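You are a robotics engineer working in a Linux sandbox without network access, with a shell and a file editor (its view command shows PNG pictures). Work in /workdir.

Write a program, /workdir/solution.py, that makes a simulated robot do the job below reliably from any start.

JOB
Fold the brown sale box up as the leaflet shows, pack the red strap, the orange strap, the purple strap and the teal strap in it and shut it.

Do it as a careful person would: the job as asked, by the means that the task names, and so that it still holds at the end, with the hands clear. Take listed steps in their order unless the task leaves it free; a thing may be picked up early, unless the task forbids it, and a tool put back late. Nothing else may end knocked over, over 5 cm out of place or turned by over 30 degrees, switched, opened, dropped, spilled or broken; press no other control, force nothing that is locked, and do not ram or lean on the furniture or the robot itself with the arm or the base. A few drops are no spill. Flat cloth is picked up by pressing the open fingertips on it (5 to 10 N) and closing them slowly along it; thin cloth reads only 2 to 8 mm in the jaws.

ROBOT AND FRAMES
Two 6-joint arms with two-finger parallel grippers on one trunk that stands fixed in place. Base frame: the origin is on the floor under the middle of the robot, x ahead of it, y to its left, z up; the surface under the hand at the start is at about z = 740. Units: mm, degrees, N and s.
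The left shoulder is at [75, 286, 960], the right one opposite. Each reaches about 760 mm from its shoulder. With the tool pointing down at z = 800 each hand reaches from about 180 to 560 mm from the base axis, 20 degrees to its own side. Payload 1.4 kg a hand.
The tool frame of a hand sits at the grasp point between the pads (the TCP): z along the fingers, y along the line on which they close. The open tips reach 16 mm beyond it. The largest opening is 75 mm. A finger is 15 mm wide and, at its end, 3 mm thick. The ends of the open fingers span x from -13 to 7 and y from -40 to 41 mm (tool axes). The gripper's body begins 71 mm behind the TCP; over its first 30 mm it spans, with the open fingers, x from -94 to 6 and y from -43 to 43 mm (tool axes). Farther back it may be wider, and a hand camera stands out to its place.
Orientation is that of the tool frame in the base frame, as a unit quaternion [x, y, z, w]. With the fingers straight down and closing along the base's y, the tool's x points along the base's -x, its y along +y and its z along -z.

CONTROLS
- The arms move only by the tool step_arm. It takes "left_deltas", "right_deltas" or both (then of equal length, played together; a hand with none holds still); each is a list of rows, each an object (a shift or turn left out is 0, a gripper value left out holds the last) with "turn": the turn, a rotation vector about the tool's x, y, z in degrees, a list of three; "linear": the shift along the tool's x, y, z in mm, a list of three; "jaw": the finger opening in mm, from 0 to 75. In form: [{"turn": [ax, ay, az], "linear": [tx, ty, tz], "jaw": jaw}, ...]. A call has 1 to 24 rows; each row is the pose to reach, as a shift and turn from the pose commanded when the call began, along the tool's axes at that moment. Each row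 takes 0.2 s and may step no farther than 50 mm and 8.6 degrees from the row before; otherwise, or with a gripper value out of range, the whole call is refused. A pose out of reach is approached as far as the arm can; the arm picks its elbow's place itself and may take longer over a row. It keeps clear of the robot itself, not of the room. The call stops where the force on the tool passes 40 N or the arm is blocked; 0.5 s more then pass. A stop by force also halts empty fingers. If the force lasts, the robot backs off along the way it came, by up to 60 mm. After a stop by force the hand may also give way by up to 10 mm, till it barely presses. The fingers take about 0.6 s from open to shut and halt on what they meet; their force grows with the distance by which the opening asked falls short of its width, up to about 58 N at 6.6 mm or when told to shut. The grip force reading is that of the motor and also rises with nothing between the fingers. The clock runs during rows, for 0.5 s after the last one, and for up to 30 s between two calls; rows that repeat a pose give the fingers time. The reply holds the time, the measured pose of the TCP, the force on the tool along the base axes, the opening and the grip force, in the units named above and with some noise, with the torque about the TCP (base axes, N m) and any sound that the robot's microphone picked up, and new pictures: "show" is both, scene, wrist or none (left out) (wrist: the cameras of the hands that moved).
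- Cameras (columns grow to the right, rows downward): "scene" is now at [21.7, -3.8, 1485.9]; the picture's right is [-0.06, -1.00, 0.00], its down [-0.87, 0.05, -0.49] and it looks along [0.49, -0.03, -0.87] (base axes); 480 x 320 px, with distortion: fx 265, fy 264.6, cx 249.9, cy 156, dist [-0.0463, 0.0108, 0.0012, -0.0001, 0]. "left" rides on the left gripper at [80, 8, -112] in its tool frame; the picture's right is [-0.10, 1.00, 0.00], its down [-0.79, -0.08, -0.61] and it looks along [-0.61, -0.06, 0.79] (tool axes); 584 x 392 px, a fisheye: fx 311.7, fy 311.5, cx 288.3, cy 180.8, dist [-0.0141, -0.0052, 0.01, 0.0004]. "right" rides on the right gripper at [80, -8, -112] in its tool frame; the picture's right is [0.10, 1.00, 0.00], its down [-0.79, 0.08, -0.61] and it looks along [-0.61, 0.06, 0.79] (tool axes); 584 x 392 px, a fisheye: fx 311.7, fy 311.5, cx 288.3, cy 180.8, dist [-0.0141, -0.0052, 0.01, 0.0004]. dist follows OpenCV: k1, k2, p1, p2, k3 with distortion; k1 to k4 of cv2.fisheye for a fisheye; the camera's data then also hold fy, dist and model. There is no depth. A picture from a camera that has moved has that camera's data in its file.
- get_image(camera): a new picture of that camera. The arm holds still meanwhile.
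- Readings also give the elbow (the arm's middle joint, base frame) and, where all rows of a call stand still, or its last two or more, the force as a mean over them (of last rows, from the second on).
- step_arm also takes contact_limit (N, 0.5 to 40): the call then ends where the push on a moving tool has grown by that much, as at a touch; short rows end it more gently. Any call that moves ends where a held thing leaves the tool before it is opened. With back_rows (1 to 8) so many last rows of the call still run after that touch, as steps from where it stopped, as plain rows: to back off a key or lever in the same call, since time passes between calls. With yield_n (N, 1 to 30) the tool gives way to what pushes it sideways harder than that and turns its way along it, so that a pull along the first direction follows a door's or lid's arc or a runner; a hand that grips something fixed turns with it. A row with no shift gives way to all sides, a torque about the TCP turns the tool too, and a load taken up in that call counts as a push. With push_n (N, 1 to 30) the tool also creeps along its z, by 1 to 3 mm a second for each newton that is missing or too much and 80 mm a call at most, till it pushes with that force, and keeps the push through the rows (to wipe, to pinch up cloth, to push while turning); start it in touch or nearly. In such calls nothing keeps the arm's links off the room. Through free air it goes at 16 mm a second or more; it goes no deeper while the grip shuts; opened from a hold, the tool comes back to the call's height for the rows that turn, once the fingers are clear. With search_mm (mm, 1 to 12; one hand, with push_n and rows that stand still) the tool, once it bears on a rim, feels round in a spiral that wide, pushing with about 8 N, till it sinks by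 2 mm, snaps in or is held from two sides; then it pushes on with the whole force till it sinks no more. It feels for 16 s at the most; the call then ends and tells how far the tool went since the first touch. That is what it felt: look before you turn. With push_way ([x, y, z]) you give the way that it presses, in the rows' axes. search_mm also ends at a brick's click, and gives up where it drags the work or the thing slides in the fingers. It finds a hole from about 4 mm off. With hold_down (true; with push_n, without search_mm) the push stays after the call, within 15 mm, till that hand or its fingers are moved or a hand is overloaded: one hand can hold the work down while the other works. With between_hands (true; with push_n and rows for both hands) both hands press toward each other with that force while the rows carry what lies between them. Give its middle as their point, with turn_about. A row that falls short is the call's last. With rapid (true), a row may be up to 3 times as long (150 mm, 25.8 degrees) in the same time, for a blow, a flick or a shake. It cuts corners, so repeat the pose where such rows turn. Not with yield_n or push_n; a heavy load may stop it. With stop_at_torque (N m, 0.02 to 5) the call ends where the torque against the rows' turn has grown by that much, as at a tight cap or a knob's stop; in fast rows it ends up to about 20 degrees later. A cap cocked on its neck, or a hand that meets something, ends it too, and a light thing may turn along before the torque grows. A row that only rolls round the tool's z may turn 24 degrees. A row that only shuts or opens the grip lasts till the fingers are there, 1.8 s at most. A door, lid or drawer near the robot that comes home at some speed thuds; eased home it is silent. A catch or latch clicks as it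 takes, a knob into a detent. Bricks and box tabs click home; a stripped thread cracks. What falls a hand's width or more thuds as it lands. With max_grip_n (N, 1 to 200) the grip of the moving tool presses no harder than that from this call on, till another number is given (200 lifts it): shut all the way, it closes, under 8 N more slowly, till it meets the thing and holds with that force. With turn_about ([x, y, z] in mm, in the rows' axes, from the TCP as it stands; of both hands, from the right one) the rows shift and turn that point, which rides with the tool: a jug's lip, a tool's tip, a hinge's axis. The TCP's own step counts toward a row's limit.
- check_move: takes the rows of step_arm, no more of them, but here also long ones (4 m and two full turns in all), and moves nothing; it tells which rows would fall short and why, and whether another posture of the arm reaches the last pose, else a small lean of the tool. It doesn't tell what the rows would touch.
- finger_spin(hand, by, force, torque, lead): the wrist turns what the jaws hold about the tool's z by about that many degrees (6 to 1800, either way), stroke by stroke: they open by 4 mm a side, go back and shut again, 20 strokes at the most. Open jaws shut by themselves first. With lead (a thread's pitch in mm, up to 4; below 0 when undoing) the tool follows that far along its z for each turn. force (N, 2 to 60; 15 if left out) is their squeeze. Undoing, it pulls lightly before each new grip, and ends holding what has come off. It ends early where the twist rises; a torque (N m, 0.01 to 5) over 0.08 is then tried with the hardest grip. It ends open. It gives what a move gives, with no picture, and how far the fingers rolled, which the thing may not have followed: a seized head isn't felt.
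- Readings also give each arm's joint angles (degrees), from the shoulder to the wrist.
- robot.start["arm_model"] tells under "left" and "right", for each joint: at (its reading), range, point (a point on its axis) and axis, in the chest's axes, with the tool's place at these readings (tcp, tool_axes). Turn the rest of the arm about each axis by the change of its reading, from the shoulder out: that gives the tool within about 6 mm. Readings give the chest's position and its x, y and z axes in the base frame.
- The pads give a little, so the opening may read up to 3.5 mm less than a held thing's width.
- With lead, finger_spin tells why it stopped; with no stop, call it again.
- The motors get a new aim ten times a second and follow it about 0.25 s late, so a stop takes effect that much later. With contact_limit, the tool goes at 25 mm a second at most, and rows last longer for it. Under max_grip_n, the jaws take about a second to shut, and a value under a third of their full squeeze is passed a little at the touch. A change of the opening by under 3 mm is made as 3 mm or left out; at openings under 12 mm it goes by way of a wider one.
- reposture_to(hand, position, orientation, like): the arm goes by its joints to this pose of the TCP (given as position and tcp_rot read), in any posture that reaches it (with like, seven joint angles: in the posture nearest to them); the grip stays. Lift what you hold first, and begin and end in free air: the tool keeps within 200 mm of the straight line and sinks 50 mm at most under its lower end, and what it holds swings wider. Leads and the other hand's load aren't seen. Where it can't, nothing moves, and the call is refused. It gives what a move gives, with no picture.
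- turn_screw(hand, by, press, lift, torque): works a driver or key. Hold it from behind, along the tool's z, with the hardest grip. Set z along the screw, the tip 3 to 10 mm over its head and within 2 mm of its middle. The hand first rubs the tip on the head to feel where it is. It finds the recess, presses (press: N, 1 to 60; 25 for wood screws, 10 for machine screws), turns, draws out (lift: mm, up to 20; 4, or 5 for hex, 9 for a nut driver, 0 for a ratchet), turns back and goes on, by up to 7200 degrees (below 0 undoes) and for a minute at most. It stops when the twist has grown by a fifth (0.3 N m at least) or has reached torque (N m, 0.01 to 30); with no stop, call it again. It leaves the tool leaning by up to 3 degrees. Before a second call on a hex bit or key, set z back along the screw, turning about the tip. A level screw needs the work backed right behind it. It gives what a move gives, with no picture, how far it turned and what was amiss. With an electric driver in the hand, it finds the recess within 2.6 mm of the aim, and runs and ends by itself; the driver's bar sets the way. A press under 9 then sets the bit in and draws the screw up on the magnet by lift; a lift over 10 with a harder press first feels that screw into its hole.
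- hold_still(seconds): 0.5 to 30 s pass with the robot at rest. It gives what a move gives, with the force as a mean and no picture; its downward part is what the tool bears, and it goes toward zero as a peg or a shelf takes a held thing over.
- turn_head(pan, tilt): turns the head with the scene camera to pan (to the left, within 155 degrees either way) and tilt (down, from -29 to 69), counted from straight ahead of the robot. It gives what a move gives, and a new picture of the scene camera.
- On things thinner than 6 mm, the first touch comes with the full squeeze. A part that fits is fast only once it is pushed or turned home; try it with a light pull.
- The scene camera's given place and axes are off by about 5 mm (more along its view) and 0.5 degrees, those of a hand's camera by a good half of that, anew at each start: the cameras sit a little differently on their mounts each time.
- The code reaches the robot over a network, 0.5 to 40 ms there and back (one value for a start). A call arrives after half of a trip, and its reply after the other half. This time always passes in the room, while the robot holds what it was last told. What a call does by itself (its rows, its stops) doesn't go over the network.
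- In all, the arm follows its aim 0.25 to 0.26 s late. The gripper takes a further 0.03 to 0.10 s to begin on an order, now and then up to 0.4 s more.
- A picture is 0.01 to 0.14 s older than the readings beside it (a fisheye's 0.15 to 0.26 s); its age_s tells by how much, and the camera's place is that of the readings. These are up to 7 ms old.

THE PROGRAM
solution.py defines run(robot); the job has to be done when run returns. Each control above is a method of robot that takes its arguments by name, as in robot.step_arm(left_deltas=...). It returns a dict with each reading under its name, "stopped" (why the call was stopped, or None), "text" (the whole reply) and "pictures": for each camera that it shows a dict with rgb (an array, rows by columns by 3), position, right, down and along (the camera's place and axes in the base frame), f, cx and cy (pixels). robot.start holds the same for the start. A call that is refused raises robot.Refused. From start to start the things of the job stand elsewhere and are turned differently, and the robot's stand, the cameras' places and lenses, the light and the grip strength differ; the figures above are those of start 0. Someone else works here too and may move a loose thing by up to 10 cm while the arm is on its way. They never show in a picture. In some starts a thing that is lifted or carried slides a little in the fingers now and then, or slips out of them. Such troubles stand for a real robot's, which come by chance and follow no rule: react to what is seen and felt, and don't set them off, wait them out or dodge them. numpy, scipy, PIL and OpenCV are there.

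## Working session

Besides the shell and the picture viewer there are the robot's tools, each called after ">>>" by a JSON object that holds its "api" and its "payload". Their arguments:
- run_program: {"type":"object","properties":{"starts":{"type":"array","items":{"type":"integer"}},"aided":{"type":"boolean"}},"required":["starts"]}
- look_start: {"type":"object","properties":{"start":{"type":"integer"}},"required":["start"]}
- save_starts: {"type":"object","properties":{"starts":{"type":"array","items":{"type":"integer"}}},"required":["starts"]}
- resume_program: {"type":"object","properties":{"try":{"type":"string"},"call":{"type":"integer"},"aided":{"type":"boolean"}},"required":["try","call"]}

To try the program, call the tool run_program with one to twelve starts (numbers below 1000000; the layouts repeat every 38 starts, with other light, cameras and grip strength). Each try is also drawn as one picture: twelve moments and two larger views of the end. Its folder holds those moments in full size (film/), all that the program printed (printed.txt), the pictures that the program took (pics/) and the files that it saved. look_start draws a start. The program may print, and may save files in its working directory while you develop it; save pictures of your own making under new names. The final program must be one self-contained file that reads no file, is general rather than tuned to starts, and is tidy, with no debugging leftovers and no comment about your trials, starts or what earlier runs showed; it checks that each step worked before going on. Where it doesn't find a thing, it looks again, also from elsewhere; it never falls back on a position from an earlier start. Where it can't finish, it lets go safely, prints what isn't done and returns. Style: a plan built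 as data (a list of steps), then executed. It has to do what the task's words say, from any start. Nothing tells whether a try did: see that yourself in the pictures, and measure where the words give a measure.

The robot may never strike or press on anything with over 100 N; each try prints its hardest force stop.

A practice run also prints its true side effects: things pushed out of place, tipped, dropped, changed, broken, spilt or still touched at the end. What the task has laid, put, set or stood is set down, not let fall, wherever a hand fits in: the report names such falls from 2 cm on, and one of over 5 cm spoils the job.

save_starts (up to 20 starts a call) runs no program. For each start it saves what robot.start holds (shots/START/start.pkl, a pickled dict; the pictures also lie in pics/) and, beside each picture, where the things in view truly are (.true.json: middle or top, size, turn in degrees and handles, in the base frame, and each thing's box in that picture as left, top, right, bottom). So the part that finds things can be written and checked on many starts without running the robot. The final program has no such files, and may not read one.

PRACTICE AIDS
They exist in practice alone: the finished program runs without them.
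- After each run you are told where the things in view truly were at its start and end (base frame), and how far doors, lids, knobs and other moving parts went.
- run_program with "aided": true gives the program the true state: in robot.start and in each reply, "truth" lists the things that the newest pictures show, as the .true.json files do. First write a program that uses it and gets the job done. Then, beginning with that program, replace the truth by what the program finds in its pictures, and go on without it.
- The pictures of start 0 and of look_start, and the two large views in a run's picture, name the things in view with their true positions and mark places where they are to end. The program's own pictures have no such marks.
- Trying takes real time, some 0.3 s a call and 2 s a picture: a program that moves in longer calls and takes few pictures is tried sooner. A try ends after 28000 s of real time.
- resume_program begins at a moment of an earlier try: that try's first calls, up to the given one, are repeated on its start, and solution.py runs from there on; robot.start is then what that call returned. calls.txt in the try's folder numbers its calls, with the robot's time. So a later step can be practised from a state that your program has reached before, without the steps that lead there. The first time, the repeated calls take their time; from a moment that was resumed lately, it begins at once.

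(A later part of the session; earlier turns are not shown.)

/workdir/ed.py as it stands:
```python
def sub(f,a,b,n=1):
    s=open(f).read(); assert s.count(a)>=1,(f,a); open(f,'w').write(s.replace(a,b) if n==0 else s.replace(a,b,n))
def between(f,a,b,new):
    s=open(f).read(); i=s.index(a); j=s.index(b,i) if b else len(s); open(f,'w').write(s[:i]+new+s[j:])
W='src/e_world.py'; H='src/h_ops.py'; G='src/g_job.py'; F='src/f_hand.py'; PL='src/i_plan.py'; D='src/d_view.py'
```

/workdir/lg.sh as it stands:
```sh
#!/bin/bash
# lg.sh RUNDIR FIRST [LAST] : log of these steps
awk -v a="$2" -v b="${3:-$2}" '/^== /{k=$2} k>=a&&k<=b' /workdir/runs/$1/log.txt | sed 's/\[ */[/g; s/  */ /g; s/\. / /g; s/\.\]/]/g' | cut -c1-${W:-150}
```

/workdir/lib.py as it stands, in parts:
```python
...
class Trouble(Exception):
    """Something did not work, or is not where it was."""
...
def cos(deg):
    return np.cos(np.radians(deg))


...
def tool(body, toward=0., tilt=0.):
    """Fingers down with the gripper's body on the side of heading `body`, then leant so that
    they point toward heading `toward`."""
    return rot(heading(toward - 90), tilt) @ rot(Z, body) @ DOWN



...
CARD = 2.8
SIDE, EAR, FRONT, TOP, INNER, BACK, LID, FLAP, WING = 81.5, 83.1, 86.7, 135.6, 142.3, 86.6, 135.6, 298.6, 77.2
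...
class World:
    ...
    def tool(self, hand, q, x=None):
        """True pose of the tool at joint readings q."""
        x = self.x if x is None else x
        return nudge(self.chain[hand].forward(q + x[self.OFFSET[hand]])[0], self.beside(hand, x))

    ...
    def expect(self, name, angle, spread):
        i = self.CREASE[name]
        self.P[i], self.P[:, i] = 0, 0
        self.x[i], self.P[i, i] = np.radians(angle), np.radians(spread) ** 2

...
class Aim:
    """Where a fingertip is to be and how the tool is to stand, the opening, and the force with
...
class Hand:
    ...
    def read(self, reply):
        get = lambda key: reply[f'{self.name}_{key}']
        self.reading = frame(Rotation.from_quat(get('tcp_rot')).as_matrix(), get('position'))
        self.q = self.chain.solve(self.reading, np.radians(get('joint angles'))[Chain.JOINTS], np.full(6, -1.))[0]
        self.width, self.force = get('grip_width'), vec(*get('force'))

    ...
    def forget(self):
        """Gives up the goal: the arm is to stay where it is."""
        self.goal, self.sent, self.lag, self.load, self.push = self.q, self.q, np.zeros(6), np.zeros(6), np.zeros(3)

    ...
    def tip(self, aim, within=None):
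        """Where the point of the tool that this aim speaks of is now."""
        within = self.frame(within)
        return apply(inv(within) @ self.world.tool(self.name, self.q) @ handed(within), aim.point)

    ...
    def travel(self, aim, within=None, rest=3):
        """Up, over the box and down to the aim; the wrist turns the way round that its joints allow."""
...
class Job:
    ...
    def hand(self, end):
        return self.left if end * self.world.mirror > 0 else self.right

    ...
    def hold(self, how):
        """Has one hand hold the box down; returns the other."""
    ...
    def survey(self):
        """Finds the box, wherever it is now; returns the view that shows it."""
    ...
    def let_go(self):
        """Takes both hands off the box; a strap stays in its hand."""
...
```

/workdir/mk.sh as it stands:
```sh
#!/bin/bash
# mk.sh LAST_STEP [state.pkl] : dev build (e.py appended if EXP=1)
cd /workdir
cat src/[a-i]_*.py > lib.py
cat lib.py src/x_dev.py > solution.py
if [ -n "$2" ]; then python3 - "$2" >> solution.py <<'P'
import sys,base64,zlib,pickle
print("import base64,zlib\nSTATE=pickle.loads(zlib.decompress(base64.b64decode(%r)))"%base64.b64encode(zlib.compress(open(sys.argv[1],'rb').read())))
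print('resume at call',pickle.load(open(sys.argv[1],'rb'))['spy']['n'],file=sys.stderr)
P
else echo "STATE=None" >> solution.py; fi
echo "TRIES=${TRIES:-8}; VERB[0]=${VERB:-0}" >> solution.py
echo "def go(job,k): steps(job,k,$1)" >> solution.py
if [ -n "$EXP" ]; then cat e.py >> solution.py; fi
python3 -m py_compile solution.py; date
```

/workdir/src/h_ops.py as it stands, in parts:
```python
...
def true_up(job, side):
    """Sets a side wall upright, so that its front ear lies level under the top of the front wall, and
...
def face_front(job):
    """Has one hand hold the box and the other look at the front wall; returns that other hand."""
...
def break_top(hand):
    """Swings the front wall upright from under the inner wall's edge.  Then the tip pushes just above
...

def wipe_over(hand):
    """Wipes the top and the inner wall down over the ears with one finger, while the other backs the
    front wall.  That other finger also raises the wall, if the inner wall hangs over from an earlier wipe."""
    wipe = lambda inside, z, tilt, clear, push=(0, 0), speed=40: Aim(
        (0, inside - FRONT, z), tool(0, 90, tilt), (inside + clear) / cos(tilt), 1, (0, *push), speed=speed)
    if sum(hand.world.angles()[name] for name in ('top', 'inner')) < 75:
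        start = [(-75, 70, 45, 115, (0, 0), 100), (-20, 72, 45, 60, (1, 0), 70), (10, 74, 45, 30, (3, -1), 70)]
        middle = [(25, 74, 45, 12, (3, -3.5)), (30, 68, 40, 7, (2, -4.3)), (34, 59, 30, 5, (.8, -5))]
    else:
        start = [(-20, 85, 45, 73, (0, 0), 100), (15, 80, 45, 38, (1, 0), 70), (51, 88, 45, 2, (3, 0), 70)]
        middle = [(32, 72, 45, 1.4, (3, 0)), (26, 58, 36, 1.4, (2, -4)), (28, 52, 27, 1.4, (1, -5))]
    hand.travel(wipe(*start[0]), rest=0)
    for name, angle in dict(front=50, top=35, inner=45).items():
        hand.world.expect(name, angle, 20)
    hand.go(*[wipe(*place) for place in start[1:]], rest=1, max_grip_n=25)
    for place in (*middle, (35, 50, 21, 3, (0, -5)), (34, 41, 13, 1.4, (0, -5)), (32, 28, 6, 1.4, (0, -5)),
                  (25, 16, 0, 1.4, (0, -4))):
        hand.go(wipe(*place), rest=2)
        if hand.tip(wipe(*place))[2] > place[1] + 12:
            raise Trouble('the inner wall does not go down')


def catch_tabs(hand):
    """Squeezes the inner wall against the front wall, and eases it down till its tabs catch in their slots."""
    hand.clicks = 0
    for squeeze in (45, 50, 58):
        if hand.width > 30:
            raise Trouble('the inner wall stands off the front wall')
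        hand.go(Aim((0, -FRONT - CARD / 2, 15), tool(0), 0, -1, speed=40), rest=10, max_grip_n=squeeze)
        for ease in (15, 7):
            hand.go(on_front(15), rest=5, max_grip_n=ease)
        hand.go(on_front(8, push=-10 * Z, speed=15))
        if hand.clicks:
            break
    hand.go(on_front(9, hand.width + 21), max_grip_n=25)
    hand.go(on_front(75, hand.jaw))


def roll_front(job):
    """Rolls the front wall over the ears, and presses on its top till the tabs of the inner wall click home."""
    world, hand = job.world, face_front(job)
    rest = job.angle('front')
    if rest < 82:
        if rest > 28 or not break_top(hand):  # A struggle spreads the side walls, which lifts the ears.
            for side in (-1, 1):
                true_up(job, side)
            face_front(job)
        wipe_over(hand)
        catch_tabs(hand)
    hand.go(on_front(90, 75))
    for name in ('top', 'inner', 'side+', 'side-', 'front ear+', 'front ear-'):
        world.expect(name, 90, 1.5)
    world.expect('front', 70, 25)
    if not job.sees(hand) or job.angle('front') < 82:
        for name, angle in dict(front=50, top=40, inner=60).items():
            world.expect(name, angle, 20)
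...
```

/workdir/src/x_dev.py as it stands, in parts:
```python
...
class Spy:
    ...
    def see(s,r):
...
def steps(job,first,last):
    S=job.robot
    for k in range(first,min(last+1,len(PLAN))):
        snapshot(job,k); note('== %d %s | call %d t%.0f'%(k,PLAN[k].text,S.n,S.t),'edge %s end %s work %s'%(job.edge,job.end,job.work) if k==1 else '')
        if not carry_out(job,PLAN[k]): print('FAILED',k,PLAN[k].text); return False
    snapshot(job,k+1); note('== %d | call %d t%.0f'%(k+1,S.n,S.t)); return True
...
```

>>> {"api": "resume_program", "payload": {"try": "126_start37", "call": 288, "aided": true}}

```text
start 37: the program ran to its end; ended at 640 s after 69 calls; force stops 0; side effects: sale box is still touched; picture: runs/130_start37/film.png
truly, at the start (base frame, mm): brown sale box middle [364.0, -117.0, 741.0], turned 6.0 degrees; red strap middle [320.0, 326.0, 750.0], turned -91.0 degrees; brown sale box inside top [364.0, -115.0, 743.0], turned 6.0 degrees; orange strap middle [523.0, 296.0, 750.0], turned -63.0 degrees; purple strap middle [385.0, -386.0, 750.0], turned 156.0 degrees; teal strap middle [530.0, -378.0, 750.0], turned 23.0 degrees; brown sale box inner wall middle [382.0, -283.0, 741.0], turned to -0.0 degrees (shut 90.0, open 0.0); brown sale box wall top middle [379.0, -255.0, 741.0], turned to -0.0 degrees (shut 90.0, open 0.0); brown sale box front wall middle [376.0, -228.0, 741.0], turned to -0.0 degrees (shut 90.0, open 0.0); brown sale box left front ear middle [271.0, -240.0, 741.0], turned to -0.0 degrees (shut 90.0, open 0.0); brown sale box right front ear middle [482.0, -218.0, 741.0], turned to -0.0 degrees (shut 90.0, open 0.0); brown sale box left lid wing middle [246.0, 92.0, 741.0], turned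 to 0.0 degrees (shut 90.0, open 0.0); brown sale box left back ear middle [247.0, -18.0, 741.0], turned to 0.0 degrees (shut 90.0, open 0.0); brown sale box lid middle [341.0, 99.0, 741.0], turned to 0.0 degrees (shut 90.0, open 0.0); brown sale box back wall middle [353.0, -6.0, 741.0], turned to -0.0 degrees (shut 90.0, open 0.0); brown sale box lid flap middle [331.0, 200.0, 741.0], turned to 0.0 degrees (shut 90.0, open 0.0)
truly, at the end (base frame, mm): brown sale box middle [393.0, -133.0, 741.0], turned -4.0 degrees; brown sale box inside top [394.0, -132.0, 743.0], turned -4.0 degrees; purple strap middle [315.0, -387.0, 750.0], turned 153.0 degrees; teal strap middle [530.0, -378.0, 750.0], turned 23.0 degrees; brown sale box wall top middle [388.0, -217.0, 791.0], turned to 85.8 degrees (shut 90.0, open 0.0); brown sale box left back ear middle [344.0, -51.0, 766.0], turned to 98.8 degrees (shut 90.0, open 0.0); brown sale box right back ear middle [453.0, -53.0, 766.0], turned to 88.7 degrees (shut 90.0, open 0.0); brown sale box back wall middle [401.0, -22.0, 741.0], turned to 0.0 degrees (shut 90.0, open 0.0); brown sale box inner wall middle [388.0, -213.0, 767.0], turned to 93.3 degrees (shut 90.0, open 0.0); brown sale box front wall middle [388.0, -220.0, 766.0], turned to 89.4 degrees (shut 90.0, open 0.0); brown sale box left side middle [312.0, -128.0, 766.0], turned to 89.0 degrees (shut 90.0, open 0.0); brown sale box right side middle [475.0, -139.0, 766.0], turned to 89.0 degrees (shut 90.0, open 0.0); brown sale box left front ear middle [335.0, -213.0, 767.0], turned to 89.6 degrees (shut 90.0, open 0.0); brown sale box right front ear middle [441.0, -220.0, 767.0], turned to 89.6 degrees (shut 90.0, open 0.0); brown sale box lid middle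 [407.0, 83.0, 741.0], turned to -0.0 degrees (shut 90.0, open 0.0); brown sale box left lid wing middle [312.0, 93.0, 742.0], turned to 0.1 degrees (shut 90.0, open 0.0)
truly, parts that move: brown sale box inner wall turns from 90 (shut) to 0 (open) degrees: -0 at the start, -0 to 104 on the way, 93.3 at the end; brown sale box wall top turns from 90 (shut) to 0 (open) degrees: -0 at the start, -0 to 97 on the way, 85.8 at the end; brown sale box front wall turns from 90 (shut) to 0 (open) degrees: -0 at the start, -0 to 94.1 on the way, 89.4 at the end; brown sale box left front ear turns from 90 (shut) to 0 (open) degrees: -0 at the start, -0 to 123.3 on the way, 89.6 at the end; brown sale box right front ear turns from 90 (shut) to 0 (open) degrees: -0 at the start, -0 to 135.5 on the way, 89.6 at the end; brown sale box left lid wing turns from 90 (shut) to 0 (open) degrees: 0 at the start, 0 to 0.1 on the way, 0.1 at the end; brown sale box left back ear turns from 90 (shut) to 0 (open) degrees: 0 at the start, 0 to 98.9 on the way, 98.8 at the end; brown sale box lid turns from 90 (shut) to 0 (open) degrees: 0 at the start, 0 to 0.2 on the way, -0 at the end
```

```bash
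cd /workdir && W=200 ./lg.sh 130_start37 12
```

```text
== 12 roll the front wall over the ears and lock it | call 288 t512 
 v0 l 0.91 box [392.4 -136.2 -3.5] err [-0.6 -4.2 -0.5] | off: T 15(1) I 0(15)
 295 l d[-2.4 6 -4.9] F[-0 1 22] w75 g0 
 v1 r 0.84 box [391 -134.6 -3.4] err [-2 -2.6 -0.4] | off: T 15(1) I 0(15)
 302 r d[-0.5 -4.7 -1.6] F[2 -3 -0] w0 g14 I 27 T 10 F 81 FE- 88 FE+ 89 S- 84
 303 r d[1.2 -1 1 ] F[-0 -2 2] w0 g14 I 20 T 6 F 83
 304 r d[-3.5 0.5 -4.1] F[2 -4 -1] w0 g13 F 90 FE- 91 FE+ 90
 305 r d[-3.6 -3.3 -7.4] F[2 -7 2] w0 g14 T 10 FE- 100 FE+ 106
 306 r d[-3.4 -6.5 -7.1] F[3 -11 8] w0 g13 T 14 F 92 FE- 118 FE+ 136
 307 r d[-0.3 -2.5 -0.8] F[-0 -0 -2] w0 g14 T 5 F 87 FE- 96 FE+ 89
 308 r d[-1 -1.1 -2.6] F[1 -3 -1] w0 g13 T 8 F 91 FE+ 94 S+ 86
 309 r d[-0.8 -2.5 -5.1] F[0 -7 5] w0 g14 I 29 T 15 FE- 105 FE+ 112
 310 r d[-0.5 -4.7 -4.4] F[1 -8 8] w0 g14 I 30 T 22 F 93 FE- 121 FE+ 136 S- 83
 311 r d[-0.6 -5.2 2.2] F[0 -7 12] w0 g12 I 28 T 55 FE- 123 FE+ 133 S+ 83
 312 r d[-0.4 -0.4 -1.3] F[-5 3 1] w0 g13 I 18 T 26 F 52 FE- 96 FE+ 87 S- 81
 v2 l 0.68/0.68 box [393.2 -131.7 -4.1] err [0.2 1.3 -1.1] F ?(52) T ?(26) I ?(18) | off: S- 89(81) FE- 80(96)
 318 l d[-1.9 4 -2.9] F[-2 1 15] w75 g0 
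 321 r d[-3.2 -1.2 -0.9] F[-4 -1 0] w0 g0 S- 92
 322 r d[0.3 1.1 0.5] F[1 -0 -2] w0 g0 S- 87
 v3 r 0.96/0.90 box [392.6 -133.1 -3.7] err [-0.4 -0.1 -0.7] F ?(52) T ?(26) I ?(18) S- 89(87) | off: FE- 80(96)
 325 r d[6.7 -0.6 -0.3] F[6 2 -1] w0 g0 FE+ 89 S+ 92 tilt1
 326 r d[0.5 -1.3 -0.7] F[0 0 -2] w0 g0 FE+ 87 S+ 87
 v4 r 0.86/0.77 box [394.6 -134.5 -3.9] err [1.6 -1.5 -0.9] F 50(52) T 36(26) I 10(18) S+ 83(87) | off: FE- 80(96)
 v5 l 0.86 box [392.5 -136.6 -3.8] err [-0.5 -3.6 0.2] | off: T 35(26) I 10(18) FE- 81(96)
 334 l d[-4.2 7.1 -4.7] F[-3 1 21] w75 g0 
 v6 r 0.63/0.76 box [392.3 -134.3 -3.9] err [-0.7 -1.3 0.1] F 56(52) T 27(26) | off: I 10(18) FE- 81(96)
 338 r d[-2.7 3.4 -0.1] F[3 -2 -2] w56 g0 T 27 F 87 FE+ 89
 339 r d[-2.5 -2.1 -6.6] F[2 -3 -1] w53 g0 I 22 T 37 F 91 FE+ 91
 340 r d[-2.3 -4.5 -5.9] F[3 -4 2] w49 g0 I 27 T 46
 341 r d[-2.2 -6.5 -4.3] F[2 -2 3] w45 g0 I 32 T 58 FE+ 93
 342 r d[-1.9 -6.9 -1 ] F[-1 -2 4] w41 g0 I 34 T 69
 343 r d[-2 -4.2 1 ] F[-3 -1 8] w37 g0 I 38 T 75 FE+ 94
 344 r d[-3.7 -0.2 -1.9] F[-2 -1 4] w34 g1 T 96 FE- 92 FE+ 92 S- 90 S+ 90
 345 r d[-3.7 -0.2 1.1] F[-1 -1 3] w27 g1 I 55
 346 r d[-3.2 5.2 3.7] F[2 0 0] w14 g33 I 95 T 75 F 89 FE- 90 FE+ 90 S- 88 S+ 88
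 347 r d[-3.6 -0.2 3.3] F[-4 -3 1] w9 g15 I 104
 !! heard: click, click
 349 r d[-3.5 -1.2 1.1] F[-1 -2 12] w9 g7 I 99 T 81
 v7 r 0.60/0.76 box [390.8 -135 -3.7] err [-2.2 -2 0.3] F 90(90) | off: T 90(81) I 90(98)
 356 r d[-2.6 -1.5 -6.3] F[0 2 20] w0 g12 I 94 T 86
```

```bash
cd /workdir && cat > e.py <<'EOF'
def go(job,k):
    S=job.robot; S.n=332; S.see(S.start)
    for h in job.hands:
        h.read(S.start); h.forget(); h.in_step=False; h.post=None; h.jaw=75
    job.left.post='from behind'
    for name, angle in dict(front=50, top=40, inner=60).items(): job.world.expect(name, angle, 20)
    for name in ('side+', 'side-', 'front ear+', 'front ear-'): job.world.expect(name, 90, 1.5)
    job.let_go(); job.survey()
    steps(job,12,12)
EOF
TRIES=3 EXP=1 ./mk.sh 12 runs/126_start37/s12.pkl; sed -n 40,48p runs/129_start37/calls.txt; grep -nE '^ ?33[0-6]\b' runs/129_start37/calls.txt
```

```text
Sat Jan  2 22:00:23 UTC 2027
40 64.3 s step_arm
41 66.2 s step_arm
42 66.2 s get_image
43 66.4 s check_move
44 70.4 s step_arm
45 70.4 s get_image
46 70.5 s check_move
47 74.5 s step_arm
48 74.5 s get_image
330:330 587.0 s step_arm
331:331 588.5 s step_arm
332:332 590.4 s step_arm
333:333 590.4 s get_image
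334:334 591.7 s reposture_to
335:335 592.4 s reposture_to
336:336 593.6 s step_armresume at call 288
```

>>> {"api": "resume_program", "payload": {"try": "129_start37", "call": 332, "aided": true}}

```text
start 37: the program ran to its end; ended at 961 s after 203 calls; force stops 0; side effects: sale box is still touched; picture: runs/131_start37/film.png
truly, at the start (base frame, mm): brown sale box middle [364.0, -117.0, 741.0], turned 6.0 degrees; red strap middle [320.0, 326.0, 750.0], turned -91.0 degrees; brown sale box inside top [364.0, -115.0, 743.0], turned 6.0 degrees; orange strap middle [523.0, 296.0, 750.0], turned -63.0 degrees; purple strap middle [385.0, -386.0, 750.0], turned 156.0 degrees; teal strap middle [530.0, -378.0, 750.0], turned 23.0 degrees; brown sale box inner wall middle [382.0, -283.0, 741.0], turned to -0.0 degrees (shut 90.0, open 0.0); brown sale box wall top middle [379.0, -255.0, 741.0], turned to -0.0 degrees (shut 90.0, open 0.0); brown sale box front wall middle [376.0, -228.0, 741.0], turned to -0.0 degrees (shut 90.0, open 0.0); brown sale box left front ear middle [271.0, -240.0, 741.0], turned to -0.0 degrees (shut 90.0, open 0.0); brown sale box right front ear middle [482.0, -218.0, 741.0], turned to -0.0 degrees (shut 90.0, open 0.0); brown sale box left lid wing middle [246.0, 92.0, 741.0], turned to 0.0 degrees (shut 90.0, open 0.0); brown sale box left back ear middle [247.0, -18.0, 741.0], turned to 0.0 degrees (shut 90.0, open 0.0); brown sale box lid middle [341.0, 99.0, 741.0], turned to 0.0 degrees (shut 90.0, open 0.0); brown sale box back wall middle [353.0, -6.0, 741.0], turned to -0.0 degrees (shut 90.0, open 0.0); brown sale box lid flap middle [331.0, 200.0, 741.0], turned to 0.0 degrees (shut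 90.0, open 0.0)
truly, at the end (base frame, mm): brown sale box middle [396.0, -124.0, 741.0], turned 0.0 degrees; brown sale box inside top [396.0, -122.0, 743.0], turned 0.0 degrees; orange strap middle [523.0, 296.0, 750.0], turned -63.0 degrees; purple strap middle [315.0, -387.0, 750.0], turned 153.0 degrees; teal strap middle [530.0, -378.0, 750.0], turned 23.0 degrees; brown sale box inner wall middle [396.0, -217.0, 794.0], turned to 71.3 degrees (shut 90.0, open 0.0); brown sale box wall top middle [396.0, -240.0, 784.0], turned to 39.3 degrees (shut 90.0, open 0.0); brown sale box left back ear middle [341.0, -45.0, 767.0], turned to 98.7 degrees (shut 90.0, open 0.0); brown sale box right back ear middle [452.0, -40.0, 767.0], turned to 88.6 degrees (shut 90.0, open 0.0); brown sale box back wall middle [397.0, -12.0, 742.0], turned to 0.0 degrees (shut 90.0, open 0.0); brown sale box front wall middle [396.0, -225.0, 761.0], turned to 52.4 degrees (shut 90.0, open 0.0); brown sale box left side middle [314.0, -123.0, 766.0], turned to 87.4 degrees (shut 90.0, open 0.0); brown sale box right side middle [479.0, -124.0, 766.0], turned to 86.9 degrees (shut 90.0, open 0.0); brown sale box left front ear middle [343.0, -207.0, 767.0], turned to 89.3 degrees (shut 90.0, open 0.0); brown sale box right front ear middle [450.0, -209.0, 768.0], turned to 86.8 degrees (shut 90.0, open 0.0); brown sale box lid middle [397.0, 94.0, 742.0], turned to -0.0 degrees (shut 90.0, open 0.0)
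truly, parts that move: brown sale box inner wall turns from 90 (shut) to 0 (open) degrees: -0 at the start, -0 to 119.8 on the way, 71.3 at the end; brown sale box wall top turns from 90 (shut) to 0 (open) degrees: -0 at the start, -0 to 68.6 on the way, 39.3 at the end; brown sale box front wall turns from 90 (shut) to 0 (open) degrees: -0 at the start, -0 to 93.1 on the way, 52.4 at the end; brown sale box left front ear turns from 90 (shut) to 0 (open) degrees: -0 at the start, -0 to 121.2 on the way, 89.3 at the end; brown sale box right front ear turns from 90 (shut) to 0 (open) degrees: -0 at the start, -0 to 133.3 on the way, 86.8 at the end; brown sale box left lid wing turns from 90 (shut) to 0 (open) degrees: 0 at the start, 0 to 0.1 on the way, 0.1 at the end; brown sale box left back ear turns from 90 (shut) to 0 (open) degrees: 0 at the start, 0 to 98.9 on the way, 98.7 at the end; brown sale box lid turns from 90 (shut) to 0 (open) degrees: 0 at the start, 0 to 0.9 on the way, -0 at the end
Trouble in "roll the front wall over the ears and lock it": the front wall has sprung back
Trouble in "roll the front wall over the ears and lock it": the front wall has sprung back
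Trouble in "roll the front wall over the ears and lock it": the front wall has sprung back
FAILED 12 roll the front wall over the ears and lock it
```

```bash
cd /workdir && W=200 ./lg.sh 131_start37 12 | head -100
```

```text
== 12 roll the front wall over the ears and lock it | call 340 t604 
 v1 l 0.99 box [393.7 -136.3 -3.8] err [0.7 -3.3 0.2] | off: T 46(39) I 59(66)
 344 l d[-5 7.1 -5.7] F[-0 -0 21] w75 g0 
 v2 r 0.66/1.00 box [394.2 -135.8 -3.5] err [1.2 -2.8 0.5] F 53(52) T 47(39) I 59(66) 
 v3 l 0.89 box [395.2 -135.4 -3.3] err [1.2 -1.4 0.7] | off: T 46(39) I 58(66)
 353 l d[-1.6 2 -1.5] F[0 1 18] w75 g0 
 356 r d[-4.9 -0.7 -1.8] F[-4 -0 1] w0 g24 S- 92
 357 r d[-0.4 2 0.7] F[1 -1 -2] w0 g23 S- 87
 v4 r 1.00/0.99 box [393.4 -135.4 -3.7] err [-0.6 -1.4 0.3] S- 88(87) | off: T 46(39) I 58(66)
 360 r d[6.4 0.3 -0.6] F[4 0 -2] w0 g23 FE+ 89 S+ 92 tilt1
 361 r d[-1.1 -0.3 -2.9] F[0 1 -2] w0 g23 FE+ 87 S+ 87
 v5 r 0.99/0.93 box [396.3 -137 -3.7] err [2.3 -3 0.3] S+ 85(87) | off: T 46(39) I 58(66)
 v6 l 0.99 box [393.5 -138.1 -3.8] err [-0.5 -4.1 0.2] | off: T 46(39) I 58(66)
 367 l d[-2.4 6 -3.6] F[-2 2 22] w75 g0 
 v7 r 0.68/1.00 box [394 -136.8 -3.7] err [0 -1.8 0.3] F 52(52) T 46(39) I 58(66) 
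 371 r d[-0.9 1.8 1.5] F[3 -4 -2] w75 g0 F 90 FE+ 90
 372 r d[-1.8 4.9 3.3] F[-4 -0 2] w56 g0 F 87
 373 r d[-2.8 -4.4 -9.2] F[2 -2 -2] w33 g2 I 77 T 43 F 78
 374 r d[-3 -3.6 -7.7] F[-0 -1 0] w32 g0 I 80 T 45 F 81
 375 r d[-2.3 -6.3 -7 ] F[2 -1 1] w40 g0 F 80
 376 r d[-3.5 -3.6 -6.2] F[-2 -0 2] w36 g0 I 85 T 47 F 82 S- 89 S+ 89
 377 r d[-3.7 -2 -6.7] F[-2 -0 2] w33 g0 I 94 T 52 F 86
 378 r d[-3.8 -1.5 -4.7] F[-2 -1 2] w25 g2 I 104 T 56 F 88
 379 r d[-3.7 3.1 -2.5] F[4 4 -1] w8 g44 I 117 T 62 F 90
 382 r d[-3.9 -0.1 1.5] F[1 -0 14] w8 g44 
 386 r d[-3.6 -0.3 0.8] F[0 -0 13] w9 g8 
 390 r d[-3.7 -0.3 0.5] F[1 0 12] w9 g7 
 391 r d[-3.5 4.5 3.2] F[0 0 -2] w30 g0 I 102 T 57 F 88
 392 r d[-0.3 4.2 -0.2] F[0 -0 -3] w30 g0 I 70 T 39 F 52 FE+ 87 S- 87 S+ 87
 v8 r 0.51/0.78 box [394.3 -137 -3.6] err [0.3 -2 0.4] F 51(52) | off: T 90(39) I 90(70)
Trouble in "roll the front wall over the ears and lock it": the front wall has sprung back
 v9 s 0.99/0.99 box [395.7 -136.6 -3.8] err [1.7 -0.6 0.2] F 51(52) T 47(39) I 62(70) 
 v10 l 0.99 box [395.4 -137.9 -3.9] err [1.4 -1.9 0.1] | off: T 47(39) I 62(70)
 406 l d[-4.7 6.6 -4.9] F[1 0 21] w75 g0 
 v11 r 0.84/1.00 box [395.4 -137.1 -3.7] err [1.4 -1.1 0.3] F 52(52) T 43(39) I 66(70) 
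 v12 l 0.90 box [396.3 -137.7 -3.5] err [1.3 -1.7 0.5] 
 415 l d[0.7 2.8 -1.3] F[2 -1 18] w75 g0 
 418 r d[-5 -1.5 -1.7] F[-3 -2 1] w0 g14 S- 92
 419 r d[-0.7 1.8 0.5] F[1 -0 -2] w0 g14 S- 87
 v13 r 1.00/0.93 box [395.2 -136.9 -3.9] err [0.2 -0.9 0.1] S- 89(87) 
 422 r d[5.4 -0 -1 ] F[5 1 -1] w0 g14 FE+ 89 S+ 92 tilt1
 423 r d[-0.2 -0.9 -1.4] F[-0 1 -2] w0 g14 FE+ 87 S+ 87
 v14 r 0.98/0.97 box [397.3 -138.2 -3.7] err [2.3 -2.2 0.3] S+ 84(87) 
 v15 l 0.98 box [394.7 -139.4 -3.8] err [-0.3 -3.4 0.2] 
 429 l d[-2.8 5.8 -3.1] F[-4 5 24] w75 g0 
 v16 r 0.77/0.98 box [394.7 -138 -3.9] err [-0.3 -2 0.1] F 52(52) T 46(39) I 59(69) 
 433 r d[-1.5 0.6 2.6] F[3 -4 -2] w75 g0 F 88 FE+ 89
 434 r d[-2.5 4.9 3.7] F[-5 0 1] w55 g0 
 435 r d[-2.9 -4.9 -9.4] F[5 -1 -1] w33 g3 I 79 T 42 F 79
 436 r d[-3.3 -4.5 -6.7] F[1 -1 1] w32 g1 I 81 T 43 F 80
 437 r d[-2.9 -6.7 -7.4] F[0 -0 0] w41 g1 S- 89 S+ 89
 438 r d[-3.3 -3.5 -5 ] F[-2 -1 2] w37 g0 I 86
 439 r d[-4 -2 -6.2] F[-2 -0 2] w33 g0 I 96 T 50 F 86
 440 r d[-3.8 -0.4 -5.4] F[-3 -1 1] w27 g1 I 104 T 54 F 88
 441 r d[-3.8 2.8 -2.9] F[4 4 -1] w8 g43 I 119 T 60 F 90
 444 r d[-3.7 -0.7 1 ] F[1 -0 14] w8 g43 
 448 r d[-3.6 -0.9 0.5] F[1 0 12] w9 g8 
 452 r d[-3.5 -0.7 0.2] F[-1 -0 13] w9 g8 
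 453 r d[-3.1 3.8 2.9] F[-0 1 -0] w30 g1 I 103 T 55 F 88
 454 r d[-0.9 3 0.4] F[0 -1 -1] w30 g0 I 71 T 39 F 52 FE+ 87 S- 87 S+ 87
 v17 r 0.44 FAIL box [394.7 -138 -3.9] err [-0.3 -1 0.1] F ?(52) | off: T 90(39) I 90(71)
 v18 r 0.48 FAIL box [394.7 -138 -3.9] err [-0.3 -1 0.1] F ?(52) | off: T 90(39) I 90(71)
Trouble in "roll the front wall over the ears and lock it": the front wall has sprung back
 v19 s 1.00/1.00 box [396.9 -138.7 -3.9] err [1.9 -0.7 0.1] F 51(52) T 48(39) I 62(71) 
 v20 r 0.98 box [396.1 -138 -3.6] err [1.1 0 0.4] | off: T 49(39) I 62(71)
 v21 l 0.87 box [395.8 -137.6 -3.8] err [0.8 0.4 0.2] | off: T 49(39) I 62(71)
 v22 r 0.99 box [396.9 -125.7 -0.4] err [0.9 -2.7 -0.4] | off: T 49(39) I 63(71)
 v23 l 0.84 box [396.8 -122.3 -0.1] err [0.8 0.7 -0.1] | off: T 49(39) I 63(71)
 v24 l 0.99 box [396.2 -124.4 -0.3] err [0.2 -1.4 -0.3] | off: T 48(39) I 62(71)
 485 l d[-4.2 6.6 -5.3] F[1 0 21] w74 g0 
 v25 r 0.76/0.99 box [396.5 -124.5 -0.3] err [0.5 -1.5 -0.3] F 53(52) T 54(39) I 56(71) 
 v26 l 0.93 box [397.3 -124 -0 ] err [1.3 -1 -0 ] | off: T 53(39) I 55(71)
 493 l d[-2.1 3.2 -1 ] F[-1 -0 18] w74 g0 
 496 r d[-4.2 -1.1 -1.3] F[-3 -0 1] w0 g10 S- 92
 497 r d[0 0.6 1 ] F[1 1 -1] w0 g10 S- 87
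 v27 r 1.00/0.81 box [395.3 -124.8 -0.3] err [-0.7 -1.8 -0.3] S- 90(87) | off: T 53(39) I 56(71)
 500 r d[6.4 -0.3 -1.2] F[5 1 -0] w0 g10 FE+ 89 S+ 92 tilt1
 501 r d[1.3 -0.8 -0.6] F[3 2 -1] w0 g10 FE+ 87 S+ 87
 v28 r 0.97/0.94 box [399.5 -124.6 -0.2] err [3.5 -1.6 -0.2] S+ 84(87) | off: T 53(39) I 56(71)
 v29 l 0.99 box [396 -125.7 -0.3] err [0 -2.7 -0.3] | off: T 53(39) I 56(71)
 508 l d[-3.5 6.5 -4.6] F[-0 1 21] w74 g0 
 v30 r 0.74/0.97 box [395.7 -125.3 -0.5] err [-0.3 -2.3 -0.5] F 53(52) T 52(39) I 55(71) 
 512 r d[-1.1 1.8 3.1] F[3 -4 -1] w75 g0 F 89 FE+ 90
 513 r d[-2.7 2.4 0.9] F[-1 -1 -0] w48 g0 
 514 r d[-2.5 -4.8 -8.9] F[2 -3 -1] w33 g2 I 77 T 41 F 77
 515 r d[-2.8 -3.4 -7.6] F[4 0 -0] w33 g0 I 82 F 80 FE- 91 S- 89
 516 r d[-3 -6.6 -7 ] F[-1 -1 -0] w41 g0 F 79 S+ 88
 517 r d[-3.3 -4 -3.9] F[-2 -1 2] w36 g0 I 85 T 44 F 80
 518 r d[-4.6 -1.7 -5.5] F[-3 -0 3] w34 g0 I 96 T 49 F 86 FE- 89
 519 r d[-4.6 -1.2 -5 ] F[-3 -1 2] w25 g1 I 106 T 53 F 88
 520 r d[-4.6 3.9 -2.7] F[3 4 0] w8 g45 I 120 T 60 F 90
 523 r d[-4.9 0.5 1.1] F[1 -0 13] w8 g44 
 527 r d[-4.3 -0.1 0.8] F[0 0 13] w9 g8 
 528 r d[-4.1 3.3 -2.9] F[-1 3 -4] w8 g60 T 61
 531 r d[-4.2 -0.1 0.5] F[0 0 12] w9 g7 
 532 r d[-3.8 3.2 2.9] F[-1 -0 -0] w30 g1 I 104 T 57 F 88
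 533 r d[0.6 3.8 0.6] F[1 -0 -1] w30 g0 I 71 T 39 F 52 FE+ 87 S- 87 S+ 87
 v31 r 0.50 FAIL box [395.7 -125.3 -0.5] err [-0.3 -1.3 -0.5] F ?(52) | off: T 90(39) I 90(71)
 v32 r 0.45 FAIL box [395.7 -125.3 -0.5] err [-0.3 -1.3 -0.5] F ?(52) | off: T 90(39) I 90(71)
Trouble in "roll the front wall over the ears and lock it": the front wall has sprung back
```

```bash
cd /workdir && cat > p.py <<'EOF'
from ed import *
between(H,'def wipe_over(hand):','def catch_tabs(','''def unroll(hand):
    """Strokes the front wall and its two panels outward, till they lie nearly flat again."""
    path = ((48, 90, 200), (48, 35, 80), (-45, 35, 60), (-72, 21, 50), (-112, 21, 60), (-125, 60, 150))
    hand.go(*[Aim((0, inside - FRONT, z), tool(0), 0, speed=speed) for inside, z, speed in path])
    for name, angle in dict(front=3, top=12, inner=15).items():
        hand.world.expect(name, angle, 8)


def wipe_over(hand):
    """Wipes the top and the inner wall down over the ears with one finger, while the other backs the front wall."""
    wipe = lambda inside, z, tilt, clear, push=(0, 0), speed=40: Aim(
        (0, inside - FRONT, z), tool(0, 90, tilt), (inside + clear) / cos(tilt), 1, (0, *push), speed=speed)
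    hand.travel(wipe(-75, 70, 45, 115, speed=100), rest=0)
    for name, angle in dict(front=50, top=35, inner=45).items():
        hand.world.expect(name, angle, 20)
    hand.go(wipe(-20, 72, 45, 60, (1, 0), 70), wipe(10, 74, 45, 30, (3, -1), 70), rest=1, max_grip_n=25)
    for place in ((25, 74, 45, 12, (3, -3.5)), (30, 68, 40, 7, (2, -4.3)), (34, 59, 30, 5, (.8, -5)),
                  (35, 50, 21, 3, (0, -5)), (34, 41, 13, 1.4, (0, -5)), (32, 28, 6, 1.4, (0, -5)), (25, 16, 0, 1.4, (0, -4))):
        hand.go(wipe(*place), rest=2)
        if hand.tip(wipe(*place))[2] > place[1] + 14:
            raise Trouble('the inner wall does not go down')


''')
sub(H,'''def roll_front(job):
''','''def true_sides(job):
    """A struggle with the front wall spreads the side walls, which lifts the ears."""
    for side in (-1, 1):
        true_up(job, side)
    face_front(job)


def roll_front(job):
''')
sub(H,'''        if rest > 28 or not break_top(hand):  # A struggle spreads the side walls, which lifts the ears.
            for side in (-1, 1):
                true_up(job, side)
            face_front(job)
''','''        if rest > 20:
            unroll(hand)
            true_sides(job)
        if not break_top(hand):
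            true_sides(job)
''')
EOF
python3 p.py && TRIES=2 EXP=1 ./mk.sh 12 runs/126_start37/s12.pkl
```

```text
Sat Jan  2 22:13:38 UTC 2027resume at call 288
```

>>> {"api": "resume_program", "payload": {"try": "129_start37", "call": 332, "aided": true}}

```text
start 37: the program ran to its end; ended at 772 s after 97 calls; force stops 1, the hardest at 40 N; side effects: sale box is still touched; picture: runs/132_start37/film.png
truly, at the start (base frame, mm): brown sale box middle [364.0, -117.0, 741.0], turned 6.0 degrees; red strap middle [320.0, 326.0, 750.0], turned -91.0 degrees; brown sale box inside top [364.0, -115.0, 743.0], turned 6.0 degrees; orange strap middle [523.0, 296.0, 750.0], turned -63.0 degrees; purple strap middle [385.0, -386.0, 750.0], turned 156.0 degrees; teal strap middle [530.0, -378.0, 750.0], turned 23.0 degrees; brown sale box inner wall middle [382.0, -283.0, 741.0], turned to -0.0 degrees (shut 90.0, open 0.0); brown sale box wall top middle [379.0, -255.0, 741.0], turned to -0.0 degrees (shut 90.0, open 0.0); brown sale box front wall middle [376.0, -228.0, 741.0], turned to -0.0 degrees (shut 90.0, open 0.0); brown sale box left front ear middle [271.0, -240.0, 741.0], turned to -0.0 degrees (shut 90.0, open 0.0); brown sale box right front ear middle [482.0, -218.0, 741.0], turned to -0.0 degrees (shut 90.0, open 0.0); brown sale box left lid wing middle [246.0, 92.0, 741.0], turned to 0.0 degrees (shut 90.0, open 0.0); brown sale box left back ear middle [247.0, -18.0, 741.0], turned to 0.0 degrees (shut 90.0, open 0.0); brown sale box lid middle [341.0, 99.0, 741.0], turned to 0.0 degrees (shut 90.0, open 0.0); brown sale box back wall middle [353.0, -6.0, 741.0], turned to -0.0 degrees (shut 90.0, open 0.0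); brown sale box lid flap middle [331.0, 200.0, 741.0], turned to 0.0 degrees (shut 90.0, open 0.0)
truly, at the end (base frame, mm): brown sale box middle [384.0, -160.0, 741.0], turned -7.0 degrees; brown sale box inside top [384.0, -158.0, 743.0], turned -7.0 degrees; orange strap middle [523.0, 296.0, 750.0], turned -63.0 degrees; purple strap middle [315.0, -387.0, 750.0], turned 153.0 degrees; teal strap middle [530.0, -378.0, 750.0], turned 23.0 degrees; brown sale box left back ear middle [339.0, -70.0, 767.0], turned to 87.9 degrees (shut 90.0, open 0.0); brown sale box right back ear middle [449.0, -81.0, 767.0], turned to 84.2 degrees (shut 90.0, open 0.0); brown sale box inner wall middle [369.0, -285.0, 782.0], turned to 66.8 degrees (shut 90.0, open 0.0); brown sale box back wall middle [397.0, -49.0, 741.0], turned to 0.0 degrees (shut 90.0, open 0.0); brown sale box left side middle [302.0, -150.0, 766.0], turned to 87.4 degrees (shut 90.0, open 0.0); brown sale box right side middle [466.0, -170.0, 766.0], turned to 86.8 degrees (shut 90.0, open 0.0); brown sale box right front ear middle [427.0, -251.0, 768.0], turned to 86.8 degrees (shut 90.0, open 0.0); brown sale box left front ear middle [321.0, -235.0, 767.0], turned to 92.3 degrees (shut 90.0, open 0.0); brown sale box front wall middle [370.0, -269.0, 748.0], turned to 16.4 degrees (shut 90.0, open 0.0); brown sale box wall top middle [367.0, -295.0, 758.0], turned to 36.9 degrees (shut 90.0, open 0.0); brown sale box lid middle [410.0, 56.0, 741.0], turned to -0.0 degrees (shut 90.0, open 0.0)
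truly, parts that move: brown sale box inner wall turns from 90 (shut) to 0 (open) degrees: -0 at the start, -0 to 116.6 on the way, 66.8 at the end; brown sale box wall top turns from 90 (shut) to 0 (open) degrees: -0 at the start, -0 to 63.4 on the way, 36.9 at the end; brown sale box front wall turns from 90 (shut) to 0 (open) degrees: -0 at the start, -0 to 52.4 on the way, 16.4 at the end; brown sale box left front ear turns from 90 (shut) to 0 (open) degrees: -0 at the start, -0 to 92.3 on the way, 92.3 at the end; brown sale box right front ear turns from 90 (shut) to 0 (open) degrees: -0 at the start, -0 to 92.7 on the way, 86.8 at the end; brown sale box left lid wing turns from 90 (shut) to 0 (open) degrees: 0 at the start, 0 to 0.1 on the way, 0.1 at the end; brown sale box left back ear turns from 90 (shut) to 0 (open) degrees: 0 at the start, 0 to 98.9 on the way, 87.9 at the end; brown sale box lid turns from 90 (shut) to 0 (open) degrees: 0 at the start, 0 to 0.7 on the way, -0 at the end
Trouble in "roll the front wall over the ears and lock it": stopped in row 7 (right hand): the force on the tool passed its limit at 40 N (the readings are from after the stop) (hand on the other arm); the commanded pose is now the measured one
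Trouble in "roll the front wall over the ears and lock it": the front wall does not stand
FAILED 12 roll the front wall over the ears and lock it
```

```bash
cd /workdir && W=200 ./lg.sh 132_start37 12 | head -100
```

```text
== 12 roll the front wall over the ears and lock it | call 340 t604 
 v1 l 0.99 box [393.5 -135.8 -3.7] err [0.5 -2.8 0.3] | off: T 46(39) I 59(66)
 344 l d[-4.7 6.5 -5.9] F[2 -0 22] w75 g0 
 v2 r 0.66/1.00 box [394.2 -135.4 -3.4] err [0.2 -2.4 0.6] F 52(52) T 45(39) I 61(66) 
 !! stop 347 stopped in row 7 (right hand): the force on the tool passed its limit at 40 r [395.2, -177.4, 811.2] F[0.8, -0.5, 0.8]
Trouble in "roll the front wall over the ears and lock it": stopped in row 7 (right hand): the force on the tool passed its limit at 40 N (the readings are from after the stop) (hand on the other arm)
 v3 s 1.00 box [395.6 -135.9 -3.5] err [1.6 -1.9 -0.5] | off: T 46(39) I 61(66)
 v4 l 0.98 box [394.7 -136.3 -3.6] err [0.7 -2.3 -0.6] | off: T 46(39) I 58(66)
 362 l d[-3.7 6.3 -5.7] F[1 -0 20] w75 g0 
 v5 r 0.69/1.00 box [395 -136.3 -3.4] err [1 -2.3 -0.4] F 49(50) T 47(39) I 59(66) 
 366 r d[-7.4 44.9 -8.2] F[-1 9 -7] w2 g26 box-4-21-1° I 36 T 17 F 23 FE- 86 tilt1
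 v6 l 0.96/0.96 box [388.4 -155 -6.4] err [5.4 4 0.6] F ?(27) T ?(29) I ?(52) | off: BE- 98(88)
 373 l d[-3.2 4.7 -1.7] F[-1 1 18] w75 g0 
 376 r d[-8 -1.7 -1.6] F[-4 -2 -1] w0 g15 FE- 88 S- 92
 377 r d[-1.1 1.8 0.4] F[1 -0 -2] w0 g15 S- 87
 v7 r 0.98/0.96 box [385.1 -158.6 -6.9] err [2.1 0.4 0.1] F ?(27) T ?(29) I ?(52) S- 88(87) | off: BE- 98(88)
 380 r d[5.8 1 -0.8] F[5 1 -1] w0 g15 S+ 91 tilt1
 381 r d[0.1 1.2 -2 ] F[1 1 -2] w0 g15 S+ 87
 v8 r 0.88/0.92 box [386.5 -160.6 -6.9] err [3.5 -1.6 0.1] F ?(26) T ?(29) I ?(52) S+ 84(87) | off: BE- 98(88)
 v9 l 0.99/0.99 box [384.1 -162.5 -6.7] err [0.1 -2.5 0.3] F ?(26) T ?(29) I ?(52) | off: BE- 97(88)
 387 l d[-4.2 6.4 -4.3] F[-1 2 23] w75 g0 
 v10 r 0.68/0.77 box [382.6 -158.2 -7.2] err [-1.4 1.8 -0.2] F 25(26) T 9(29) I 3(52) | off: BE- 97(88)
 396 r d[-3.6 5.3 -1 ] F[3 -1 -0] w0 g14 
 397 r d[-6.5 6.9 -8.7] F[-1 -0 1] w0 g14 
 398 r d[-11.1 6.3 -15.4] F[0 -2 1] w0 g14 
 399 r d[-7.2 -0.9 -14.6] F[-0 -1 2] w0 g14 I 58 T 32 F 20
 400 r d[0.9 0.3 -1.6] F[-3 2 -0] w0 g14 I 56 F 16
 402 r d[0.1 -6.1 6.3] F[2 -10 5] w56 g0 I 72 T 53 F 35 FE- 90 FE+ 91
 403 r d[0.3 -21.6 -4.1] F[1 -11 8] w53 g2 I 68 T 58 F 30 FE+ 87
 404 r d[-0.9 -11.7 -9.2] F[1 -4 2] w49 g0 I 94 T 60 F 20 FE- 91 FE+ 91
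 405 r d[-2.1 -8.3 -9.8] F[1 -2 2] w45 g1 I 101 T 58
 406 r d[-2.4 -9.2 -8.3] F[-0 -2 -0] w41 g0 
 407 r d[-2.5 -8.9 -7.8] F[-2 -2 2] w37 g0 I 103
 408 r d[-2.4 -8.4 -7 ] F[-2 -2 2] w34 g0 I 111 T 61
 409 r d[-2.3 -6.7 -4.5] F[-3 -2 1] w26 g0 I 117 T 63 F 18 FE+ 88
 410 r d[-2.6 1.6 1.5] F[1 1 0] w0 g36 I 67 T 38 FE+ 91 S+ 85
 413 r d[-7.2 -1.4 0.1] F[-1 -0 14] w0 g36 FE+ 93 S+ 92
 414 r d[-6.9 0.8 -3.4] F[-1 1 -5] w0 g36 FE+ 91
 417 r d[-7.1 -1.6 -0.2] F[-1 -0 14] w0 g36 
 421 r d[-7.2 -2.2 0.2] F[-0 -0 14] w0 g36 
 422 r d[-1.7 0.5 3 ] F[0 -1 -1] w21 g0 F 16 FE+ 87 S+ 87
 v11 r 0.55/0.51 box [383 -160.6 -6.6] err [-1 -0.6 0.4] F 92(16) | off: T 90(37) I 90(67) BE- 97(88)
 428 r d[-18.5 -10.8 -36.5] F[0 1 2] w0 g14 
Trouble in "roll the front wall over the ears and lock it": the front wall does not stand
FAILED 12 roll the front wall over the ears and lock it
```

```bash
cd /workdir && cat > p.py <<'EOF'
from ed import *
between(H,'def unroll(hand):','def wipe_over(','''def unroll(job):
    """Leads the inner wall back outward by its edge, and presses it flat on the table."""
    hand = job.hold('by the lid')
    stroke = lambda inside, z, out=0, down=0, speed=50: Aim((0, inside - FRONT, z), tool(0), 0, 0, (0, -out, -down), speed=speed)
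    hand.travel(stroke(48, 90, speed=200))
    hand.go(stroke(48, 40), stroke(-10, 44, 2), stroke(-30, 40, 3, 1), stroke(-45, 34, 3, 3))
    hand.go(stroke(-64, 27, 3, 5), stroke(-78, 16, 2, 8), stroke(-85, CARD, 0, 15), rest=8)
    hand.go(stroke(-85, CARD), stroke(-80, 25), stroke(-75, 60, speed=150))
    for name, angle in dict(front=6, top=12, inner=15).items():
        job.world.expect(name, angle, 8)


''')
sub(H,'''            unroll(hand)
''','''            unroll(job)
''')
sub(H,'''        if hand.width > 30:
            raise Trouble('the inner wall stands off the front wall')
''','''        if not CARD < hand.width < 30:
            raise Trouble('the doubled wall is not between the fingers')
''')
EOF
python3 p.py && TRIES=2 EXP=1 ./mk.sh 12 runs/126_start37/s12.pkl
```

```text
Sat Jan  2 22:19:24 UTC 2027resume at call 288
```

>>> {"api": "resume_program", "payload": {"try": "129_start37", "call": 332, "aided": true}}

```text
start 37: the program ran to its end; ended at 870 s after 144 calls; force stops 1, the hardest at 40 N; side effects: sale box roll is still touched; sale box inner is still touched; picture: runs/133_start37/film.png
truly, at the start (base frame, mm): brown sale box middle [364.0, -117.0, 741.0], turned 6.0 degrees; red strap middle [320.0, 326.0, 750.0], turned -91.0 degrees; brown sale box inside top [364.0, -115.0, 743.0], turned 6.0 degrees; orange strap middle [523.0, 296.0, 750.0], turned -63.0 degrees; purple strap middle [385.0, -386.0, 750.0], turned 156.0 degrees; teal strap middle [530.0, -378.0, 750.0], turned 23.0 degrees; brown sale box inner wall middle [382.0, -283.0, 741.0], turned to -0.0 degrees (shut 90.0, open 0.0); brown sale box wall top middle [379.0, -255.0, 741.0], turned to -0.0 degrees (shut 90.0, open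 0.0); brown sale box front wall middle [376.0, -228.0, 741.0], turned to -0.0 degrees (shut 90.0, open 0.0); brown sale box left front ear middle [271.0, -240.0, 741.0], turned to -0.0 degrees (shut 90.0, open 0.0); brown sale box right front ear middle [482.0, -218.0, 741.0], turned to -0.0 degrees (shut 90.0, open 0.0); brown sale box left lid wing middle [246.0, 92.0, 741.0], turned to 0.0 degrees (shut 90.0, open 0.0); brown sale box left back ear middle [247.0, -18.0, 741.0], turned to 0.0 degrees (shut 90.0, open 0.0); brown sale box lid middle [341.0, 99.0, 741.0], turned to 0.0 degrees (shut 90.0, open 0.0); brown sale box back wall middle [353.0, -6.0, 741.0], turned to -0.0 degrees (shut 90.0, open 0.0); brown sale box lid flap middle [331.0, 200.0, 741.0], turned to 0.0 degrees (shut 90.0, open 0.0)
truly, at the end (base frame, mm): brown sale box middle [394.0, -140.0, 742.0], turned -3.0 degrees; brown sale box inside top [394.0, -139.0, 743.0], turned -3.0 degrees; purple strap middle [315.0, -387.0, 750.0], turned 153.0 degrees; teal strap middle [530.0, -378.0, 750.0], turned 23.0 degrees; brown sale box inner wall middle [386.0, -274.0, 771.0], turned to 57.9 degrees (shut 90.0, open 0.0); brown sale box wall top middle [386.0, -278.0, 745.0], turned to 45.5 degrees (shut 90.0, open 0.0); brown sale box front wall middle [387.0, -251.0, 742.0], turned to 1.5 degrees (shut 90.0, open 0.0); brown sale box left back ear middle [343.0, -58.0, 767.0], turned to 98.7 degrees (shut 90.0, open 0.0); brown sale box right front ear middle [442.0, -228.0, 768.0], turned to 86.7 degrees (shut 90.0, open 0.0); brown sale box right back ear middle [454.0, -60.0, 767.0], turned to 88.6 degrees (shut 90.0, open 0.0); brown sale box left front ear middle [335.0, -218.0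, 767.0], turned to 94.9 degrees (shut 90.0, open 0.0); brown sale box back wall middle [400.0, -29.0, 742.0], turned to -0.0 degrees (shut 90.0, open 0.0); brown sale box right side middle [476.0, -145.0, 766.0], turned to 86.8 degrees (shut 90.0, open 0.0); brown sale box left side middle [311.0, -135.0, 766.0], turned to 87.4 degrees (shut 90.0, open 0.0); brown sale box lid middle [406.0, 77.0, 742.0], turned to -0.0 degrees (shut 90.0, open 0.0); brown sale box right lid wing middle [502.0, 74.0, 742.0], turned to 0.1 degrees (shut 90.0, open 0.0)
truly, parts that move: brown sale box inner wall turns from 90 (shut) to 0 (open) degrees: -0 at the start, -0 to 121.8 on the way, 57.9 at the end; brown sale box wall top turns from 90 (shut) to 0 (open) degrees: -0 at the start, -0.4 to 59.3 on the way, 45.5 at the end; brown sale box front wall turns from 90 (shut) to 0 (open) degrees: -0 at the start, -0 to 90.6 on the way, 1.5 at the end; brown sale box left front ear turns from 90 (shut) to 0 (open) degrees: -0 at the start, -0 to 105.9 on the way, 94.9 at the end; brown sale box right front ear turns from 90 (shut) to 0 (open) degrees: -0 at the start, -0 to 107.5 on the way, 86.7 at the end; brown sale box left lid wing turns from 90 (shut) to 0 (open) degrees: 0 at the start, 0 to 0.1 on the way, 0.1 at the end; brown sale box left back ear turns from 90 (shut) to 0 (open) degrees: 0 at the start, 0 to 98.9 on the way, 98.7 at the end; brown sale box lid turns from 90 (shut) to 0 (open) degrees: 0 at the start, 0 to 0.8 on the way, -0 at the end
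Trouble in "roll the front wall over the ears and lock it": the front wall has sprung back
Trouble in "roll the front wall over the ears and lock it": stopped in row 4 (right hand): the force on the tool passed its limit at 40 N (the readings are from after the stop); the commanded pose is now the measured one
FAILED 12 roll the front wall over the ears and lock it
```

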